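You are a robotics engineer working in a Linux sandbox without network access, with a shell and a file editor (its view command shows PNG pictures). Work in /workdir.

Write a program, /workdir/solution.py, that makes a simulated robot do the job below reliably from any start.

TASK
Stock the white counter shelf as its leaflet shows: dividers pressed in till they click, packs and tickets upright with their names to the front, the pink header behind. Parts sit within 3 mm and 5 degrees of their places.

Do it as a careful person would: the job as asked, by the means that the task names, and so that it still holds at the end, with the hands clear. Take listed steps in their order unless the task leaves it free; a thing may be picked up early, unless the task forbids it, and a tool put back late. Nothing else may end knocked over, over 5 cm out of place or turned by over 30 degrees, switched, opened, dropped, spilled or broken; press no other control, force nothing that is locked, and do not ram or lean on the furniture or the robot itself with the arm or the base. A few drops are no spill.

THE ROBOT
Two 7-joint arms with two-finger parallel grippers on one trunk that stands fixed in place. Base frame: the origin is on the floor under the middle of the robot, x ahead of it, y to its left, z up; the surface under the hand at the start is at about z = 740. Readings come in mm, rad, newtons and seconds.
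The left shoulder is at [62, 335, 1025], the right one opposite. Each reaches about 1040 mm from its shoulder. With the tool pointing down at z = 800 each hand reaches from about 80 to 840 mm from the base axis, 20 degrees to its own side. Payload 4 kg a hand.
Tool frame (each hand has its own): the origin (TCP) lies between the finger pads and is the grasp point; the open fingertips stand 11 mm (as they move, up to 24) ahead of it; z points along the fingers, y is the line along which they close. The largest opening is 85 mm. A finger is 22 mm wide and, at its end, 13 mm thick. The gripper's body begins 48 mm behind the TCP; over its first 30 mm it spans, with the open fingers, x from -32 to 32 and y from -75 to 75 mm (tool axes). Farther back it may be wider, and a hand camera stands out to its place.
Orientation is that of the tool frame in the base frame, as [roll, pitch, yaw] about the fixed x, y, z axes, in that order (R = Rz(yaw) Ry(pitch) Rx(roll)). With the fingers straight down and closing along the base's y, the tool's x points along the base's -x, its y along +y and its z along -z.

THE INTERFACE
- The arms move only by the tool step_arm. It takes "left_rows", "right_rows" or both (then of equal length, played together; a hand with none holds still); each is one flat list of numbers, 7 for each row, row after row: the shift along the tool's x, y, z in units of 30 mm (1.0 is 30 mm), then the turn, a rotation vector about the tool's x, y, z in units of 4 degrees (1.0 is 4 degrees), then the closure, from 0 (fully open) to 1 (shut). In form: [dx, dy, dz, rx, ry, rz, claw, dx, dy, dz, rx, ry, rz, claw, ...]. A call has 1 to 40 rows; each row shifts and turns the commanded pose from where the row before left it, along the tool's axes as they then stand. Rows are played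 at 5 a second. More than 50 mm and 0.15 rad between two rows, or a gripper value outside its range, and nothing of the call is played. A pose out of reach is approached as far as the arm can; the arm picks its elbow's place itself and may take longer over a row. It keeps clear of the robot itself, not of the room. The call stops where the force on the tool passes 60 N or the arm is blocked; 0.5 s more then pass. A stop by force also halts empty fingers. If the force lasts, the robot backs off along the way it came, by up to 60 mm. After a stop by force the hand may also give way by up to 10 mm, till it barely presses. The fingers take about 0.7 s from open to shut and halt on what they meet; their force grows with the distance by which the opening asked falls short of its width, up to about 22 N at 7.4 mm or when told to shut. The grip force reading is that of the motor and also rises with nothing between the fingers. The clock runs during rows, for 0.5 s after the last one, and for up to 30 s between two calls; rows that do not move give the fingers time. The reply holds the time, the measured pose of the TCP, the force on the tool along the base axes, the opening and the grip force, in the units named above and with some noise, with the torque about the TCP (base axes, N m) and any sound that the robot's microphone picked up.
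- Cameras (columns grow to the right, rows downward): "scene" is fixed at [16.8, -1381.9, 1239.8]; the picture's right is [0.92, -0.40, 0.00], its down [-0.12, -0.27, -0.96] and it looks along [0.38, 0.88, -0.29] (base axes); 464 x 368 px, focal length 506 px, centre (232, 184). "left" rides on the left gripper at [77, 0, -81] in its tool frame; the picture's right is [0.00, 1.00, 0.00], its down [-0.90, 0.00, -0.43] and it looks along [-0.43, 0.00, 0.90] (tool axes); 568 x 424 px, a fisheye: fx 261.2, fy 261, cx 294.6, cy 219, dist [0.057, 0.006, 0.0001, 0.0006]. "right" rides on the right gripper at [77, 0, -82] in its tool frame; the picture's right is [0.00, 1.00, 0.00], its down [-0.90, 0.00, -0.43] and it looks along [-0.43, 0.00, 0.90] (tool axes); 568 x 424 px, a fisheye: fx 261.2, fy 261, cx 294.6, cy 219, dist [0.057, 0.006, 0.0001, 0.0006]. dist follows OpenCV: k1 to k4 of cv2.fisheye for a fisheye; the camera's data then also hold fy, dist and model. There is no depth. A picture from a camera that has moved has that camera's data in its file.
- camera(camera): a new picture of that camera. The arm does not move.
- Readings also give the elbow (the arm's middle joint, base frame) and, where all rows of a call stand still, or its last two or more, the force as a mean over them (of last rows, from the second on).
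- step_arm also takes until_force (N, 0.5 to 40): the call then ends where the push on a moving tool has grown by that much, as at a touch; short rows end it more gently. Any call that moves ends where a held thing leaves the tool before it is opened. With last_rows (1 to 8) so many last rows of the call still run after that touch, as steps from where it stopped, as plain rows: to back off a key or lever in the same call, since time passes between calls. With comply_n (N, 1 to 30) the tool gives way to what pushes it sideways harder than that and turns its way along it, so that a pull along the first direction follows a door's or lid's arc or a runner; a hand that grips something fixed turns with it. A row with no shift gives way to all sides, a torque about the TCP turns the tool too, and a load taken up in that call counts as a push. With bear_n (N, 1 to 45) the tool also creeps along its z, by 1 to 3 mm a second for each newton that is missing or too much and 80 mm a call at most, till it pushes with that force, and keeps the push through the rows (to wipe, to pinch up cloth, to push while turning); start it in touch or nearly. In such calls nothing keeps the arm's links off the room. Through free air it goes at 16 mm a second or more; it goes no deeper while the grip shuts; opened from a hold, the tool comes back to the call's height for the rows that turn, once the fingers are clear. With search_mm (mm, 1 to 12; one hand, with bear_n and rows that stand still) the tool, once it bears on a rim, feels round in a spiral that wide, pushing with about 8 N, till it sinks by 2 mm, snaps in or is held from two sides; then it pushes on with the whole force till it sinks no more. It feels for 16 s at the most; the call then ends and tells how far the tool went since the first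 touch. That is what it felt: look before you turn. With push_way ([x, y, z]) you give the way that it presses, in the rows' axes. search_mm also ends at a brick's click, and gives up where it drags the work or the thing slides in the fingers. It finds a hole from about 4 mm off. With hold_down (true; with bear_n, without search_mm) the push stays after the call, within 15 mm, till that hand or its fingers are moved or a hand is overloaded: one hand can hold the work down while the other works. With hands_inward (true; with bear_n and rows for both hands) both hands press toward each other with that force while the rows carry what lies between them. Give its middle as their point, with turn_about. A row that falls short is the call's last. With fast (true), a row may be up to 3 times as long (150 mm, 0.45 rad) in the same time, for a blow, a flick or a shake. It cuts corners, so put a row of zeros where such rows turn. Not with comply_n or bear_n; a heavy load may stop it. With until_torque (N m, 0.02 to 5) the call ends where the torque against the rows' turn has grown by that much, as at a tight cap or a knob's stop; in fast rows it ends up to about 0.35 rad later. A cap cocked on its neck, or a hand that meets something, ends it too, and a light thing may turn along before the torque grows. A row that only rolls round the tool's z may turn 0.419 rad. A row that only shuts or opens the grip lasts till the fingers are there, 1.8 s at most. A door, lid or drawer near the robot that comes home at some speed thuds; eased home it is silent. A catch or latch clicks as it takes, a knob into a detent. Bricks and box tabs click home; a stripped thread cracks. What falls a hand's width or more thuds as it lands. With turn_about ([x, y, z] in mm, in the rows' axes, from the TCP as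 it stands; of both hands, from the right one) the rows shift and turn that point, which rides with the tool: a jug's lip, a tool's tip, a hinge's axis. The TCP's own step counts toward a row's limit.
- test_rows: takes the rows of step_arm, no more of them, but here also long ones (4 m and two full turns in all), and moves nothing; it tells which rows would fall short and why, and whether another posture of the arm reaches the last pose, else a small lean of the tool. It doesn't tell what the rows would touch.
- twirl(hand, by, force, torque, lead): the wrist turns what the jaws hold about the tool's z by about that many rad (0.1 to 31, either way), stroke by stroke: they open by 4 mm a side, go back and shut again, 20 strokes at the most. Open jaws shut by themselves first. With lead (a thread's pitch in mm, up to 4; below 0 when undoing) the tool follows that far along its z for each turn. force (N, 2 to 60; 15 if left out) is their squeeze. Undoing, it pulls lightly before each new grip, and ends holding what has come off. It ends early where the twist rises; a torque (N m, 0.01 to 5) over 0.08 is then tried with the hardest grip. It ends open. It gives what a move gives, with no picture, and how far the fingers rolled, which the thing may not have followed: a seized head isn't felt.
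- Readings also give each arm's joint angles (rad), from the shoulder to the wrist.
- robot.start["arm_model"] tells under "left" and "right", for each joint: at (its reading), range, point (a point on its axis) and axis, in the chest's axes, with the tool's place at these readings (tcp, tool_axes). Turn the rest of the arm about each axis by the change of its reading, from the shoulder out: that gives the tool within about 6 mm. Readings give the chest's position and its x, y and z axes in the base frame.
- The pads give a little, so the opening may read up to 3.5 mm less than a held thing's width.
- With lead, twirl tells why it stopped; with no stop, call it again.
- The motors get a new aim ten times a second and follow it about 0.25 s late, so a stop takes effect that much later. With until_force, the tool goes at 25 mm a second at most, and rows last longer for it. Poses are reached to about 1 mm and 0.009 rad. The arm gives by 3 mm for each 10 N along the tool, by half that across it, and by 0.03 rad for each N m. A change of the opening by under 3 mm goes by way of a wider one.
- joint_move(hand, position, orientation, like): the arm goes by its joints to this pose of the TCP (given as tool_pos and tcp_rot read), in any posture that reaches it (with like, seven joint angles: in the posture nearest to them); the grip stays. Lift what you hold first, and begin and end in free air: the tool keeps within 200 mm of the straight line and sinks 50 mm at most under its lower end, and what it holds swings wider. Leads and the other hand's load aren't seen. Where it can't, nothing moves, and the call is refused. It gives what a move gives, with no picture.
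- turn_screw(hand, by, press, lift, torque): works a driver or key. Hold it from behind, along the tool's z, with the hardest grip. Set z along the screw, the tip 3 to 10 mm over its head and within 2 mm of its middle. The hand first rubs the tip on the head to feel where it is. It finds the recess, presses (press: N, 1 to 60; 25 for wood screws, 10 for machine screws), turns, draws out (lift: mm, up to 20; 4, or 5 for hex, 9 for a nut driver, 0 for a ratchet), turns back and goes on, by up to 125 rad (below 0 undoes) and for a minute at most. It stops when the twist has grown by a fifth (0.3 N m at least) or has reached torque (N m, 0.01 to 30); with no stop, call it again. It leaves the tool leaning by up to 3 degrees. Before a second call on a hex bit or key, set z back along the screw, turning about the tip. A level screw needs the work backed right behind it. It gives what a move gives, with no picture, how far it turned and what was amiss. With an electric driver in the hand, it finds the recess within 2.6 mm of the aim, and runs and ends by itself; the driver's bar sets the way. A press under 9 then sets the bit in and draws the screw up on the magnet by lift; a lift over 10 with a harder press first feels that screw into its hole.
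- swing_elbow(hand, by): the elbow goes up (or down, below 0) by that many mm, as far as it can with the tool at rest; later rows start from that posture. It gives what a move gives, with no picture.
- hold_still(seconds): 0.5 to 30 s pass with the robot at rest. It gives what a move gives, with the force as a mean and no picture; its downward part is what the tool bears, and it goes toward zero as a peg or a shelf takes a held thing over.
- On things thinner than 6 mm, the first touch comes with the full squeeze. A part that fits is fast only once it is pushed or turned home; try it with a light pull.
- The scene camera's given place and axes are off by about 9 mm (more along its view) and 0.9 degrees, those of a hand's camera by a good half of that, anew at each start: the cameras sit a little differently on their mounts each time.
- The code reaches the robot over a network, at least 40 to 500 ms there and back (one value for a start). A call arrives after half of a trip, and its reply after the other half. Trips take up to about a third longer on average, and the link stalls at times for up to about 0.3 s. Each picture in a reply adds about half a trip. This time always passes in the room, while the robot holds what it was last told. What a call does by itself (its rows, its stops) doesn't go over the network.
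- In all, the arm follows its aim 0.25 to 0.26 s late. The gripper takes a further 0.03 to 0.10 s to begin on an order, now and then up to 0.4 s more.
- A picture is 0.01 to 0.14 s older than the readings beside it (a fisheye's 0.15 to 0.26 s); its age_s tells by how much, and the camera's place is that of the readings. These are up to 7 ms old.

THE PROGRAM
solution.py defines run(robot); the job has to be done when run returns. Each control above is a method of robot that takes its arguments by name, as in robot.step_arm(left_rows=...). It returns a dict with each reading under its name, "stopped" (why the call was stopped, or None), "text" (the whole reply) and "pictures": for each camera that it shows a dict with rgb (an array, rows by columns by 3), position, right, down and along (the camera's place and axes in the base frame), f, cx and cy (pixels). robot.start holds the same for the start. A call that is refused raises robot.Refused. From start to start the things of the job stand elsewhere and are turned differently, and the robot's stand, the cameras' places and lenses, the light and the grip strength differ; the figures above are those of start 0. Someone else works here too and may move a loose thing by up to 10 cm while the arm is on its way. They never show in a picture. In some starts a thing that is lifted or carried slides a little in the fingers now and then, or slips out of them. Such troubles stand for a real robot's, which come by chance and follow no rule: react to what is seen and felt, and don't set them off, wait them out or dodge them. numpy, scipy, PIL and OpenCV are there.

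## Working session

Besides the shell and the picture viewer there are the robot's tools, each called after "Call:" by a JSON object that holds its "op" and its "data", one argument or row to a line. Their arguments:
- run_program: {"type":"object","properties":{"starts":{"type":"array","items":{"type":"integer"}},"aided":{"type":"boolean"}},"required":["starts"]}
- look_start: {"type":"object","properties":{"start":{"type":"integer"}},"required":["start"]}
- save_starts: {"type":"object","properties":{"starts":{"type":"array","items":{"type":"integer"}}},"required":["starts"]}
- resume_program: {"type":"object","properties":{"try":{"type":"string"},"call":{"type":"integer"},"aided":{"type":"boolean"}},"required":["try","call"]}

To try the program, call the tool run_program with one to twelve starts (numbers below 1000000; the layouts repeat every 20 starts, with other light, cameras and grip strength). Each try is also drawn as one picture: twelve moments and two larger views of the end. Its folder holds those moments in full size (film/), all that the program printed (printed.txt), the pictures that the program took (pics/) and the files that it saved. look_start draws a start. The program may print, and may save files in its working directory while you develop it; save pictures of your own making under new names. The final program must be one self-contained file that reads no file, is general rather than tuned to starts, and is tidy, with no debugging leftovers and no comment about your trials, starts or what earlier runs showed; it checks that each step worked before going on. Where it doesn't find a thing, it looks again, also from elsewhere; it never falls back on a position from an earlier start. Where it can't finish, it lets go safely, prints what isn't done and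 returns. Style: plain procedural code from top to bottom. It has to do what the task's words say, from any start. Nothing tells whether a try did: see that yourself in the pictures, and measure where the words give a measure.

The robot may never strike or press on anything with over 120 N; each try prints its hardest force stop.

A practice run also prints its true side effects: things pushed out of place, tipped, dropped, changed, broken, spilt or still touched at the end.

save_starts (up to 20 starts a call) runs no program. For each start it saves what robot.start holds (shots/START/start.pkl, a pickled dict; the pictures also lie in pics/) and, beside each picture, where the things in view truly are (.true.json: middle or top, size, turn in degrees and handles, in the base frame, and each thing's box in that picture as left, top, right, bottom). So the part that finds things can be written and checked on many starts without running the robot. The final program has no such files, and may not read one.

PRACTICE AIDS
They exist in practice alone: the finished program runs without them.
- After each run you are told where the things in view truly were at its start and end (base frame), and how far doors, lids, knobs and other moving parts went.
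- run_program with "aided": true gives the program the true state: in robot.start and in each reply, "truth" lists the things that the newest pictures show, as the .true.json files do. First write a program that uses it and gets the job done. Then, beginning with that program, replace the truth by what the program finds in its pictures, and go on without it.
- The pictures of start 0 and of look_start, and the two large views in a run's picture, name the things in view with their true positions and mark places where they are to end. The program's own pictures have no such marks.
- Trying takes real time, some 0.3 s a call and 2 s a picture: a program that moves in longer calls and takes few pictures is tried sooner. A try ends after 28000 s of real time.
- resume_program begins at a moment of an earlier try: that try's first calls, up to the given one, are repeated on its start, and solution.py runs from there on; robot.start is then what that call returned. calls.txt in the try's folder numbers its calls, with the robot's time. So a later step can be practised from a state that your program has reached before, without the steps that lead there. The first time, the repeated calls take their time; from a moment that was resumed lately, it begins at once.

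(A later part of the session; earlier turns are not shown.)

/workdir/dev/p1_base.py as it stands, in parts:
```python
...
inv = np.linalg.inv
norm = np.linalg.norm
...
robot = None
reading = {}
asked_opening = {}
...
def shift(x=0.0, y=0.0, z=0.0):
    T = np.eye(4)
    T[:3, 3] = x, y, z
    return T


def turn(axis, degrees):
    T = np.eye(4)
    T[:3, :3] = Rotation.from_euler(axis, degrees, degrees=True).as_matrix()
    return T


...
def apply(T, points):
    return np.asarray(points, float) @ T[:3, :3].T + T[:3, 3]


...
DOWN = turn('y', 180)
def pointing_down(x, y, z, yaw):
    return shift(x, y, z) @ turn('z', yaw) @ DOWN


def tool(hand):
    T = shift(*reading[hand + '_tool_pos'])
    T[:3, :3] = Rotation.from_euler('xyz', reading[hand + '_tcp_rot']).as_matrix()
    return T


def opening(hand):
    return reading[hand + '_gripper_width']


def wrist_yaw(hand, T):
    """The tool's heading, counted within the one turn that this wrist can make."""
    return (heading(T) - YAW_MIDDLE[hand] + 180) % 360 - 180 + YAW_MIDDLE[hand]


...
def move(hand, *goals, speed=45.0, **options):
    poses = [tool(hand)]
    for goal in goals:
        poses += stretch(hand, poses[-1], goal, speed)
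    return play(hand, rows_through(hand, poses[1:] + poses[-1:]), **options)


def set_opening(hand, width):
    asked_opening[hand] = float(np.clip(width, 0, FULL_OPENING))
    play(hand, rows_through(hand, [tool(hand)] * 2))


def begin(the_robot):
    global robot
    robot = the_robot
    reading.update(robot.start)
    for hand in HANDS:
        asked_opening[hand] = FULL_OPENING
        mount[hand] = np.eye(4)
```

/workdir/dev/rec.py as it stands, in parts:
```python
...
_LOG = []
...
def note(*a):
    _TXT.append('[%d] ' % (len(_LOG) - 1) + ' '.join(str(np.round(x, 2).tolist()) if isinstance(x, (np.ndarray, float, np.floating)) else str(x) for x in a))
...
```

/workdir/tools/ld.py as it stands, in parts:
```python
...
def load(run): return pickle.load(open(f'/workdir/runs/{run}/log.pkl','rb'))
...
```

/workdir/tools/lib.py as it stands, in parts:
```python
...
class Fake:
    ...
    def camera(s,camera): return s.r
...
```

View /workdir/view/a.png

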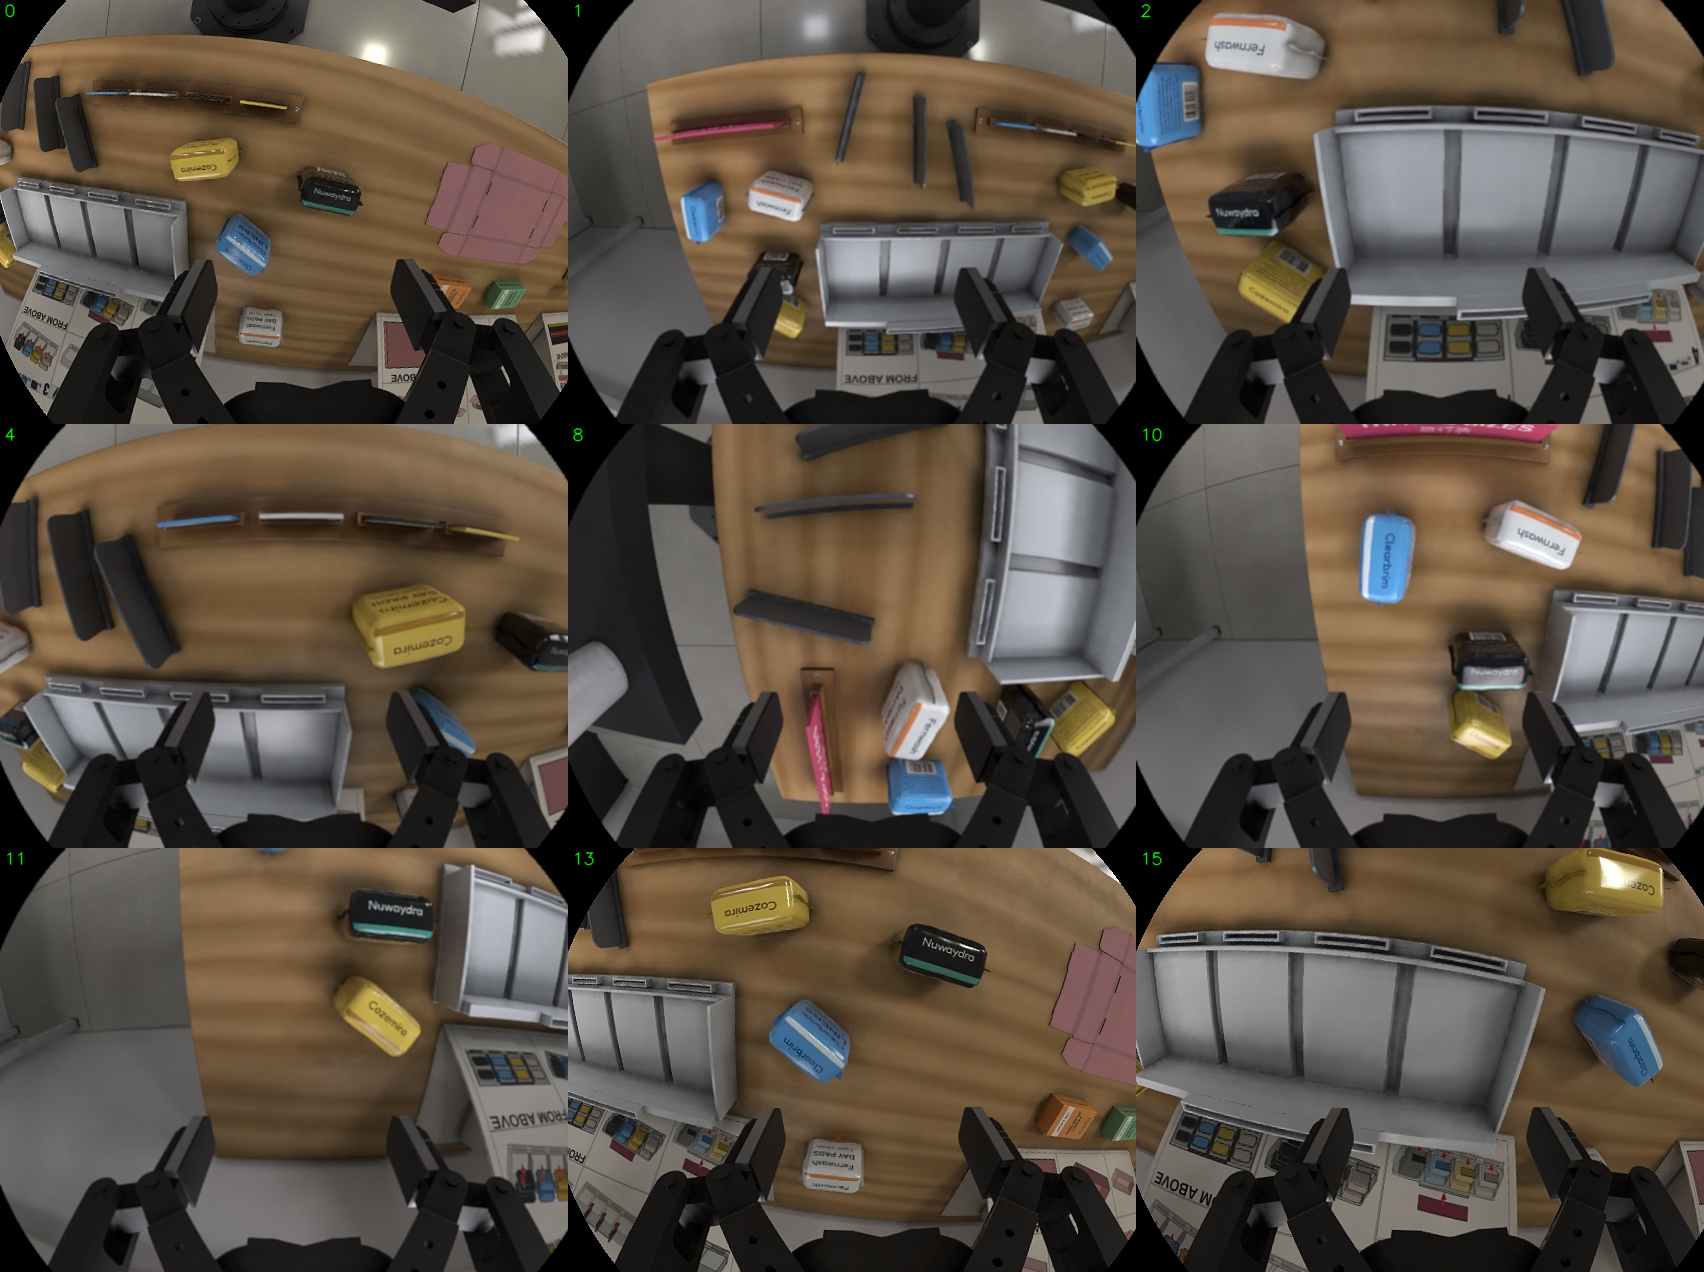

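View /workdir/start0/pics/000_scene.png

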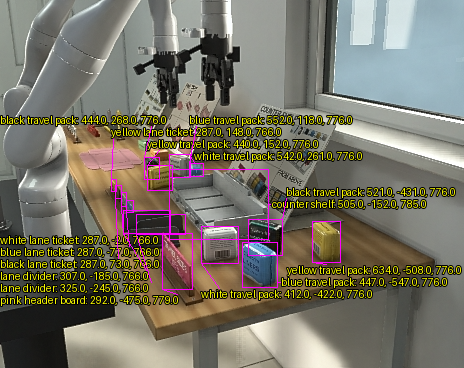

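```bash
cd /workdir && cat > dev/x8.py <<'E'
def F(h): return np.array(reading[h+'_ft_force'])
def run(r):
    begin(r); h='right'
    T=r.start['truth']
    S=shift(506.85,-151.6,740)@turn('z',-93.12)
    def pose(t,z=None): return shift(t['centre'][0],t['centre'][1],t['foot_top_z'][0])@turn('z',t['yaw'])
    def tr(n):
        robot.camera(camera=h)
        c=[q for q in _LOG[-1][2]['truth'] if q['name']==n]
        q=min(c,key=lambda q:norm(np.subtract(q['centre'],tool(h)[:3,3])))
        note('   truth',q['centre'],apply(inv(S),q['centre']),q['yaw'],q['tilt']); return q
    def st(tag): note(tag,(inv(S)@tool(h))[:3,3],F(h)@S[:3,:3],opening(h))
    move('left',pointing_down(330,430,1020,45))
    n='white travel pack'
    t=[t for t in T if n==t['name'] and t['centre'][1]<-250][0]; note(t)
    def grip(t,z,yaw):
        g=shift(0,0,z)@turn('z',yaw)@DOWN
        if not -280<wrist_yaw(h,pose(t)@g)<10: g=g@turn('z',180)
        return g
    g=grip(t,0,90)
    move(h,shift(z=130)@pose(t)@g)
    for z,du in ((72,0),(64,0),(56,0),(46,0),(36,0),(46,2),(46,-2),(46,3.5)):
        set_opening(h,85)
        move(h,shift(z=95)@pose(t)@shift(du)@g)
        move(h,shift(z=z)@pose(t)@shift(du)@g,speed=8,until_force=6); st('down %s %s'%(z,du)); tr(n)
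        set_opening(h,0); st('shut'); t=tr(n)
    set_opening(h,85); move(h,shift(z=95)@pose(t)@g); move(h,shift(z=62)@pose(t)@g); set_opening(h,0)
    g=shift(z=62)@g
    move(h,shift(z=110)@pose(t)@g); tr(n)
    P=S@shift(48,29,24)@g
    move(h,shift(z=90)@P); move(h,shift(z=3)@P); st('over'); tr(n)
    move(h,shift(z=-4)@P,speed=2,until_force=3); st('set'); tr(n)
    set_opening(h,85); st('open'); tr(n); move(h,shift(z=90)@P); tr(n)
    for n,u,v,z,yaw in (('blue travel pack',-48,29,76,0),('black travel pack',-48,-29,76,0),('yellow travel pack',48,-29,62,90)):
        t=[t for t in T if n==t['name'] and t['centre'][1]<-250][0]; note(t)
        g=grip(t,z,yaw); G=pose(t)@g
        asked_opening[h]=85 if yaw else 62
        move(h,shift(z=120)@G); move(h,G); set_opening(h,0); st('shut'); move(h,shift(z=120)@G); tr(n)
        P=S@shift(u,v,24)@g
        move(h,shift(z=90)@P); move(h,shift(z=40)@P); st('over'); tr(n)
        move(h,shift(z=-4)@P,speed=3,until_force=4); st('set'); tr(n)
        set_opening(h,85 if yaw else 48); st('open'); tr(n); move(h,shift(z=30)@P,speed=5); move(h,shift(z=90)@P); tr(n)
E
cat dev/p1_base.py dev/x8.py dev/rec.py > solution.py
```

```text
(no output)
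```

Call:
{"op": "run_program", "data": {
  "starts": [0],
  "aided": true
}}

```text
start 0: the program ran to its end; ended at 173 s after 110 calls; force stops 0; side effects: none; picture: runs/012_start0/film.png
truly, at the start (base frame, mm): counter shelf middle [505.0, -152.0, 785.0], turned -93.0 degrees; white travel pack middle [542.0, 261.0, 776.0], turned -68.0 degrees; white travel pack middle [412.0, -422.0, 776.0], turned 171.0 degrees; white lane ticket middle [287.0, -2.0, 766.0], turned -90.0 degrees; yellow travel pack middle [634.0, -508.0, 776.0], turned 81.0 degrees; yellow travel pack middle [440.0, 152.0, 776.0], turned 13.0 degrees; yellow lane ticket middle [287.0, 148.0, 766.0], turned -90.0 degrees; blue travel pack middle [447.0, -547.0, 776.0], turned -80.0 degrees; blue travel pack middle [552.0, 118.0, 776.0], turned -108.0 degrees; blue lane ticket middle [287.0, -77.0, 766.0], turned -90.0 degrees; black travel pack middle [444.0, 268.0, 776.0], turned 85.0 degrees; black travel pack middle [521.0, -431.0, 776.0], turned -60.0 degrees; black lane ticket middle [287.0, 73.0, 766.0], turned -90.0 degrees; pink header board middle [292.0, -475.0, 779.0], turned -90.0 degrees; lane divider middle [307.0, -185.0, 766.0], turned -103.0 degrees; lane divider middle [325.0, -245.0, 766.0], turned -89.0 degrees
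truly, at the end (base frame, mm): counter shelf middle [505.0, -152.0, 785.0], turned -93.0 degrees; white travel pack middle [542.0, 261.0, 776.0], turned -68.0 degrees; white travel pack middle [429.0, -424.0, 776.0], turned 174.0 degrees; white lane ticket middle [287.0, -2.0, 766.0], turned -90.0 degrees; yellow travel pack middle [472.0, -199.0, 796.0], turned -88.0 degrees; yellow travel pack middle [440.0, 152.0, 776.0], turned 13.0 degrees; yellow lane ticket middle [287.0, 148.0, 766.0], turned -90.0 degrees; blue travel pack middle [538.0, -105.0, 796.0], turned -93.0 degrees; blue travel pack middle [552.0, 118.0, 776.0], turned -108.0 degrees; blue lane ticket middle [287.0, -77.0, 766.0], turned -90.0 degrees; black travel pack middle [444.0, 268.0, 776.0], turned 85.0 degrees; black travel pack middle [527.0, -465.0, 776.0], turned -62.0 degrees; black lane ticket middle [287.0, 73.0, 766.0], turned -90.0 degrees; pink header board middle [292.0, -475.0, 779.0], turned -90.0 degrees; lane divider middle [307.0, -185.0, 766.0], turned -103.0 degrees; lane divider middle [325.0, -245.0, 766.0], turned -89.0 degrees
```

```bash
cd /workdir && cut -c1-220 runs/012_start0/notes.txt
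```

```text
[1] {'name': 'white travel pack', 'centre': [412.0, -422.0, 776.0], 'size': [84.0, 44.0, 71.0], 'yaw': 171.0, 'tilt': 0, 'foot_top_z': [740.0, 811.0]}
[5] down 72 0 [274.14, -79.55, 71.0] [-0.48, -0.33, 0.5] 85.1
[6]    truth [412.0, -422.0, 776.0] [275.16, -79.99, 36.0] 171.0 0
[7] shut [274.14, -79.55, 71.4] [0.07, 0.6, 0.1] 83.5
[8]    truth [412.0, -422.0, 776.0] [275.16, -79.99, 36.0] 171.0 0
[11] down 64 0 [275.82, -80.96, 64.8] [-0.12, 0.39, 0.1] 85.3
[12]    truth [411.0, -422.0, 776.0] [275.22, -80.99, 36.0] 171.0 0
[13] shut [275.67, -80.16, 64.9] [-0.27, -0.52, 2.6] 83.6
[14]    truth [412.0, -422.0, 776.0] [275.16, -79.99, 36.0] 171.0 0
[17]    >> stopped in row 4 (right hand): the force on the tool changed by as much as was asked; the commanded pose now lies on the row's line, as far along as the tool got []
[17] down 56 0 [275.79, -80.56, 77.7] [0.5, -0.07, -0.7] 85.4
[18]    truth [412.0, -422.0, 776.0] [275.16, -79.99, 36.0] 171.0 0
[19] shut [275.12, -81.0, 78.2] [-0.29, -0.22, -0.7] 83.7
[20]    truth [411.0, -422.0, 776.0] [275.22, -80.99, 36.0] 171.0 0
[23] down 46 0 [274.46, -81.73, 45.8] [0.4, 0.02, -0.6] 85.3
[24]    truth [410.0, -422.0, 776.0] [275.27, -81.99, 36.0] 171.0 0
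[25] shut [274.67, -81.92, 46.6] [-0.28, -0.42, 0.6] 83.6
[26]    truth [410.0, -422.0, 776.0] [275.27, -81.99, 36.0] 171.0 0
[29] down 36 0 [274.31, -82.74, 35.4] [-0.23, -1.31, 3.6] 85.4
[30]    truth [409.0, -422.0, 776.0] [275.32, -82.99, 36.0] 171.0 0
[31] shut [274.77, -82.02, 36.7] [-1.12, 0.34, 4.6] 84.3
[32]    truth [410.0, -422.0, 776.0] [275.27, -81.99, 36.0] 172.0 0
[35]    >> stopped in row 4 (right hand): the force on the tool changed by as much as was asked; the commanded pose now lies on the row's line, as far along as the tool got []
[35] down 46 2 [274.59, -82.43, 79.4] [-1.3, 0.03, 2.7] 85.3
[36]    truth [411.0, -423.0, 777.0] [276.21, -80.94, 37.0] 172.0 2
[37] shut [275.91, -82.66, 91.6] [0.06, -4.7, 31.2] 53.6
[38]    truth [411.0, -424.0, 776.0] [277.21, -80.88, 36.0] 171.0 0
[41]    >> stopped in row 2 (right hand): the force on the tool changed by as much as was asked; the commanded pose now lies on the row's line, as far along as the tool got []
[41] down 46 -2 [277.02, -77.29, 79.2] [-0.19, -0.11, 3.2] 85.7
[42]    truth [421.0, -425.0, 777.0] [277.67, -70.84, 37.0] 171.0 3
[43] shut [277.2, -76.98, 87.5] [-0.03, -4.91, 23.7] 64.2
[44]    truth [423.0, -425.0, 777.0] [277.56, -68.85, 37.0] 172.0 2
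[47]    >> stopped in row 2 (right hand): the force on the tool changed by as much as was asked; the commanded pose now lies on the row's line, as far along as the tool got []
[47] down 46 3.5 [278.42, -71.8, 83.3] [0.3, 0.02, 0.9] 85.0
[48]    truth [445.0, -427.0, 776.0] [278.36, -46.77, 36.0] 174.0 0
[49] shut [278.19, -67.51, 94.9] [-0.57, 1.27, 26.2] 0.0
[50]    truth [422.0, -423.0, 776.0] [275.62, -69.95, 36.0] 174.0 0
[55]    >> stopped in row 5 (right hand): the held thing left the tool; the commanded pose is now the measured one []
[56]    truth [429.0, -424.0, 776.0] [276.23, -62.91, 36.0] 174.0 0
[58] over [47.74, 28.19, 88.1] [-0.11, 0.09, -0.4] 0.0
[59]    truth [429.0, -424.0, 776.0] [276.23, -62.91, 36.0] 174.0 0
[60] set [48.49, 29.03, 82.4] [0.03, -0.6, 0.3] 0.0
[61]    truth [429.0, -424.0, 776.0] [276.23, -62.91, 36.0] 174.0 0
[62] open [48.59, 29.14, 82.6] [0.08, 0.4, -0.1] 85.3
[63]    truth [429.0, -424.0, 776.0] [276.23, -62.91, 36.0] 174.0 0
[65]    truth [429.0, -424.0, 776.0] [276.23, -62.91, 36.0] 174.0 0
[65] {'name': 'blue travel pack', 'centre': [447.0, -547.0, 776.0], 'size': [84.0, 44.0, 71.0], 'yaw': -80.0, 'tilt': 0, 'foot_top_z': [740.0, 811.0]}
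[68] shut [397.18, -38.49, 77.3] [-0.21, 0.09, 0.1] 43.5
[70]    truth [446.0, -548.0, 895.0] [399.12, -39.18, 155.0] -80.0 0
[72] over [-47.88, 27.69, 139.2] [-0.93, 0.45, -0.1] 43.5
[73]    truth [537.0, -105.0, 831.0] [-48.17, 27.57, 91.0] -93.0 1
[74]    >> stopped in row 12 (right hand): the force on the tool changed by as much as was asked; the commanded pose now lies on the row's line, as far along as the tool got []
[74] set [-48.52, 28.35, 107.7] [0.62, -0.37, 0.1] 43.5
[75]    truth [538.0, -105.0, 799.0] [-48.23, 28.57, 59.0] -93.0 1
[76] open [-49.32, 28.51, 108.2] [0.75, -2.76, -1.0] 47.7
[77]    truth [537.0, -105.0, 796.0] [-48.17, 27.57, 56.0] -93.0 0
[80]    truth [537.0, -105.0, 796.0] [-48.17, 27.57, 56.0] -93.0 0
[80] {'name': 'black travel pack', 'centre': [521.0, -431.0, 776.0], 'size': [84.0, 44.0, 72.0], 'yaw': -60.0, 'tilt': 0, 'foot_top_z': [740.0, 812.0]}
[83] shut [279.36, 34.11, 95.1] [-0.24, -2.92, 34.8] 0.1
[84]    >> stopped in row 5 (right hand): the held thing left the tool; the commanded pose is now the measured one []
[85]    truth [527.0, -465.0, 776.0] [311.84, 37.18, 36.0] -62.0 0
[87] over [-47.68, -29.29, 140.7] [-0.19, -0.21, 0.4] 0.1
[88]    truth [527.0, -465.0, 776.0] [311.84, 37.18, 36.0] -62.0 0
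[89] set [-48.65, -29.84, 95.8] [0.27, 0.62, 0.2] 0.1
[90]    truth [527.0, -465.0, 776.0] [311.84, 37.18, 36.0] -62.0 0
[91] open [-48.54, -29.94, 95.8] [0.41, -0.18, -0.5] 48.3
[92]    truth [527.0, -465.0, 776.0] [311.84, 37.18, 36.0] -62.0 0
[95]    truth [527.0, -465.0, 776.0] [311.84, 37.18, 36.0] -62.0 0
[95] {'name': 'yellow travel pack', 'centre': [634.0, -508.0, 776.0], 'size': [84.0, 43.0, 72.0], 'yaw': 81.0, 'tilt': 0, 'foot_top_z': [740.0, 812.0]}
[98] shut [348.46, 144.33, 63.5] [0.03, -0.5, 3.0] 83.8
[100]    truth [638.0, -508.0, 894.0] [348.73, 150.35, 154.0] 81.0 0
[102] over [48.57, -29.45, 125.9] [0.13, -0.49, -0.5] 83.1
[103]    truth [472.0, -198.0, 838.0] [48.23, -32.27, 98.0] -88.0 0
[104]    >> stopped in row 17 (right hand): the force on the tool changed by as much as was asked; the commanded pose now lies on the row's line, as far along as the tool got []
[104] set [48.93, -30.53, 84.0] [0.24, 1.11, -0.7] 83.1
[105]    truth [471.0, -199.0, 796.0] [49.28, -33.22, 56.0] -88.0 0
[106] open [48.92, -30.33, 84.0] [1.41, -0.12, -0.7] 85.1
[107]    truth [472.0, -199.0, 796.0] [49.23, -32.22, 56.0] -88.0 0
[110]    truth [472.0, -199.0, 796.0] [49.23, -32.22, 56.0] -88.0 0
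```

View /workdir/start0/pics/000_right.png

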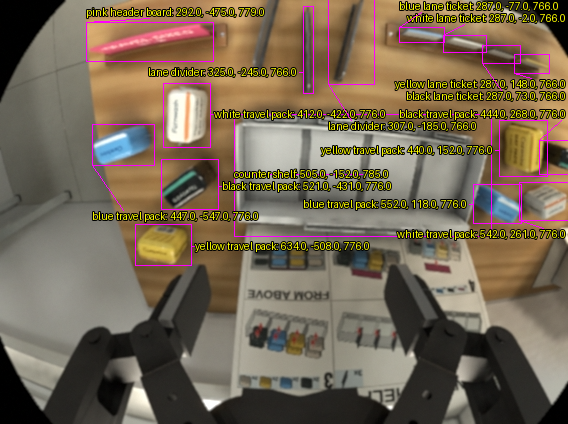

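View /workdir/runs/012_start0/film.png

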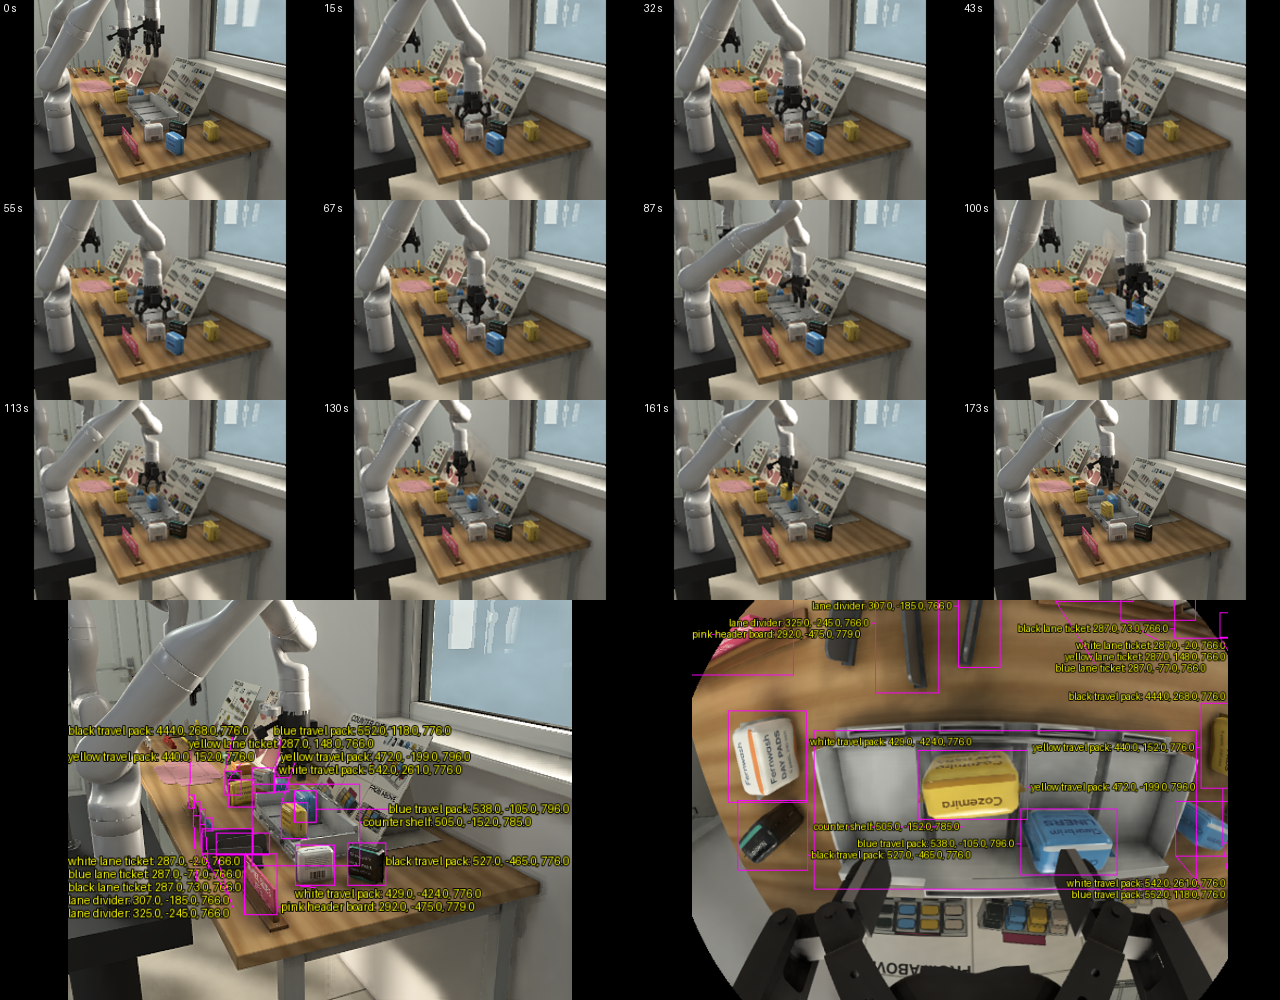

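```bash
cd /workdir && grep -n "pack" runs/009_start0/notes.txt runs/010_start0/notes.txt | cut -c1-220 | head -30; ls pics start0/pics; python - <<'E'
import json
d=json.load(open('shots/0/pics/000_right.true.json'))
print({k:v for k,v in d.items() if k!='things'}); print(d['things'][0])
E
```

```text
runs/009_start0/notes.txt:32:[39] {'name': 'white travel pack', 'centre': [412.0, -422.0, 776.0], 'size': [84.0, 44.0, 71.0], 'yaw': 171.0, 'tilt': 0, 'foot_top_z': [740.0, 811.0]}
runs/009_start0/notes.txt:37:[43] pack z 80 43.9 21.7 [0.8, 0.6, 0.1]
runs/009_start0/notes.txt:41:[47] pack z 75 43.7 21.8 [-0.3, -0.6, -0.2]
runs/009_start0/notes.txt:45:[51] pack z 70 43.6 21.7 [0.5, 0.9, 2.7]
runs/009_start0/notes.txt:49:[55] pack z 60 43.1 21.3 [-0.2, 0.5, 0.4]
runs/009_start0/notes.txt:53:[59] pack z 45 43.6 22.1 [0.5, 0.3, -0.7]
runs/010_start0/notes.txt:58:[96] {'name': 'blue travel pack', 'centre': [447.0, -547.0, 776.0], 'size': [84.0, 44.0, 71.0], 'yaw': -80.0, 'tilt': 0, 'foot_top_z': [740.0, 811.0]}
runs/010_start0/notes.txt:60:[105] pack z 90 0.0 12.5 [0.5, 0.0, 9.7]
runs/010_start0/notes.txt:62:[113] pack z 87 24.5 10.0 [1.3, 0.5, 11.3]
runs/010_start0/notes.txt:64:[121] pack z 84 43.8 21.8 [-0.5, 0.3, 0.2]
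runs/010_start0/notes.txt:68:[132] pack [47.59, 24.04, 22.3] [0.4, -0.08, -0.2] [-0.03, 0.03, 0.0] 0.1
runs/010_start0/notes.txt:86:[157] {'name': 'white travel pack', 'centre': [412.0, -422.0, 776.0], 'size': [84.0, 44.0, 71.0], 'yaw': 171.0, 'tilt': 0, 'foot_top_z': [740.0, 811.0]}
runs/010_start0/notes.txt:90:[180] pack [46.86, -32.59, 20.1] [2.16, 0.72, 7.4] [0.05, 0.14, -0.01] 43.5
pics:

start0/pics:
000_left.json
000_left.png
000_right.json
000_right.png
000_scene.json
000_scene.png
{'time_s': 0.0}
{'name': 'counter shelf', 'centre': [505.0, -152.0, 785.0], 'size': [392.0, 156.0, 91.0], 'yaw': -93.0, 'tilt': 0, 'foot_top_z': [740.0, 831.0], 'box': [234, 114, 491, 236]}
```

```bash
cd /workdir && python - <<'E'
import numpy as np,cv2
p=np.load('view/panel.npy');print(p.shape,p.dtype,p.min(),p.max())
im=p if p.ndim==3 else np.median(p,0)
im=np.clip(im,0,255).astype(np.uint8)
cv2.imwrite('view/a.png',im)
E
cat tools/ba.py | head -50; cat dev/x2.py; ls runs/004_start0/pics runs/003_start0/pics | head -80
```

```text
(800, 1800, 3) float32 26.744154 182.00943
import sys; sys.path.insert(0,'/workdir/tools')
from geo import *
from scipy.optimize import least_squares
def feats(L):
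    sift=cv2.SIFT_create(2500,contrastThreshold=0.015,enable_precise_upscale=True)
    G=np.array([cv2.cvtColor(l['pic']['rgb'],cv2.COLOR_RGB2GRAY) for l in L])
    mask=(np.percentile(G,80,axis=0)>75).astype(np.uint8); mask=cv2.erode(mask,np.ones((9,9),np.uint8))
    out=[]
    for g in G:
        k,d=sift.detectAndCompute(g,mask); out.append((np.array([x.pt for x in k]),d))
    return out
def pairs(L,F,tol=0.03):
    bf=cv2.BFMatcher(); M=[]
    for i in range(len(L)):
        for j in range(i+1,len(L)):
            ci,cj=cam_of(L[i]['pic']),cam_of(L[j]['pic'])
            if np.linalg.norm(ci[0]-cj[0])<30: continue
            m=[a for a,b in bf.knnMatch(F[i][1],F[j][1],k=2) if a.distance<0.7*b.distance]
            if not m: continue
            a=F[i][0][[x.queryIdx for x in m]];b=F[j][0][[x.trainIdx for x in m]]
            e=epi(ci,cj,a,b); ok=abs(e)<tol*261
            if ok.sum()>4: M.append((i,j,a[ok],b[ok]))
    return M
def epi(ci,cj,a,b):
    u,v=rays(ci,a),rays(cj,b);t=cj[0]-ci[0]
    n1=np.cross(t,u);n2=np.cross(t,v)
    return 261*np.einsum('ij,ij->i',n1,v)/np.sqrt((n1**2).sum(1)+(n2**2).sum(1))
def solve(L,M,n=6):
    def res(x):
        cams=[cam_of(l['pic'],x) for l in L]
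        return np.concatenate([epi(cams[i],cams[j],a,b) for i,j,a,b in M])
    x=np.zeros(n)
    for s in (2,0.5,0.25):
        r=least_squares(res,x,loss='cauchy',f_scale=s,x_scale='jac'); x=r.x
    e=res(x); J=r.jac; sd=np.sqrt(np.diag(np.linalg.inv(J.T@J)))*np.median(abs(e))*1.48
    print(len(e),'med',np.median(abs(res(np.zeros(n)))),'->',np.median(abs(e)));print(x.round(4));print(sd.round(4))
    return x
if __name__=='__main__':
    L=[l for l in pickle.load(open(sys.argv[1],'rb')) if l['hand']==sys.argv[2]]
    F=feats(L);M=pairs(L,F)
    x=solve(L,M,6); solve(L,M,10)
    np.save(sys.argv[1].replace('log.pkl','corr_'+sys.argv[2]+'.npy'),x)
def run(robot):
    init(robot)
    try:
        move('left',[350,300,1050],Rz(30)@DOWN)
        h='right'
        move(h,[450,-152,950],DOWN,still=0); still(h,1); still(h,1); still(h,1); snap(h,'cal'); snap(h,'cal')
        for yaw,x,y,z in((0,500,-152,880),(-45,500,-230,900),(-90,500,-230,900),(-90,500,-100,880),(-135,480,-152,920),(-180,450,-152,920),(-180,470,-250,880),(-180,470,-50,880),(-90,480,-152,950)):
            move(h,[x,y,z],Rz(yaw)@DOWN); snap(h,'cal')
        move(h,[480,-152,950],DOWN)
        for y in (-290,-200,-100,-10):
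            move(h,[500,y,850],DOWN); snap(h,'cal')
        move(h,[500,-200,950],DOWN)
        for e,t in(([545,-273,905],[660,-273,810]),([548,-262,908],[660,-265,815]),([546,-284,903],[660,-280,808]),([552,-270,915],[670,-273,830]),([550,-145,915],[670,-145,830])):
            p,R=campose(e,t); move(h,p+[-6,0,4],R); snap(h,"leaf")
        move(h,[500,-200,950],DOWN)
        move(h,[470,-200,820],DOWN); snap(h,'groove')
        move(h,[500,-152,790],DOWN); snap(h,'groove')
        move(h,[500,-200,800],DOWN); snap(h,'groove')
        move(h,[500,-200,850],DOWN)
        move(h,[430,-200,815],DOWN); snap(h,'pocket')
        move(h,[430,-200,860],DOWN)
        move(h,[500,-200,860],Rz(-90)@DOWN)
        move(h,[500,-200,830],Rz(-90)@DOWN); snap(h,'groove')
        move(h,[440,-200,830],Rz(-90)@DOWN); snap(h,'pocket')
        move(h,[560,-152,880],Rz(-90)@DOWN); snap(h,'hpocket')
        move(h,[560,-280,880],Rz(-90)@DOWN); snap(h,'hpocket')
        move(h,[400,-200,900],Rz(-90)@DOWN)
        move(h,[307,-200,830],Rz(-90)@DOWN); snap(h,'div')
        move(h,[320,-260,830],Rz(-90)@DOWN); snap(h,'div')
        move(h,[400,-200,900],Rz(-90)@DOWN)
        p,R=campose([310,-80,830],[310,-185,760]); 
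        move(h,p+[0,0,60],R); move(h,p+[0,0,20],R); snap(h,'div')
        move(h,[400,-200,920],Rz(-90)@DOWN)
        move(h,[325,-245,900],DOWN)
        move(h,[325,-245,815],DOWN); snap(h,'div')
        move(h,[280,-245,815],DOWN); snap(h,'div')
        move(h,[400,-245,950],DOWN)
    finally:
        dump()
runs/003_start0/pics:
000_left.json
000_left.png
000_right.json
000_right.png
000_scene.json
000_scene.png
003_right.json
003_right.png
006_right.json
006_right.png
008_right.json
008_right.png
010_right.json
010_right.png
012_right.json
012_right.png
015_right.json
015_right.png
017_right.json
017_right.png
021_right.json
021_right.png
023_right.json
023_right.png
025_right.json
025_right.png
029_right.json
029_right.png
032_right.json
032_right.png
036_right.json
036_right.png
040_right.json
040_right.png
042_right.json
042_right.png
044_right.json
044_right.png
048_left.json
048_left.png
050_left.json
050_left.png
053_left.json
053_left.png

runs/004_start0/pics:
000_left.json
000_left.png
000_right.json
000_right.png
000_scene.json
000_scene.png
007_right.json
007_right.png
008_right.json
008_right.png
010_right.json
010_right.png
013_right.json
013_right.png
015_right.json
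015_right.png
017_right.json
017_right.png
020_right.json
020_right.png
022_right.json
022_right.png
024_right.json
024_right.png
027_right.json
027_right.png
029_right.json
029_right.png
033_right.json
033_right.png
035_right.json
035_right.png
038_right.json
```

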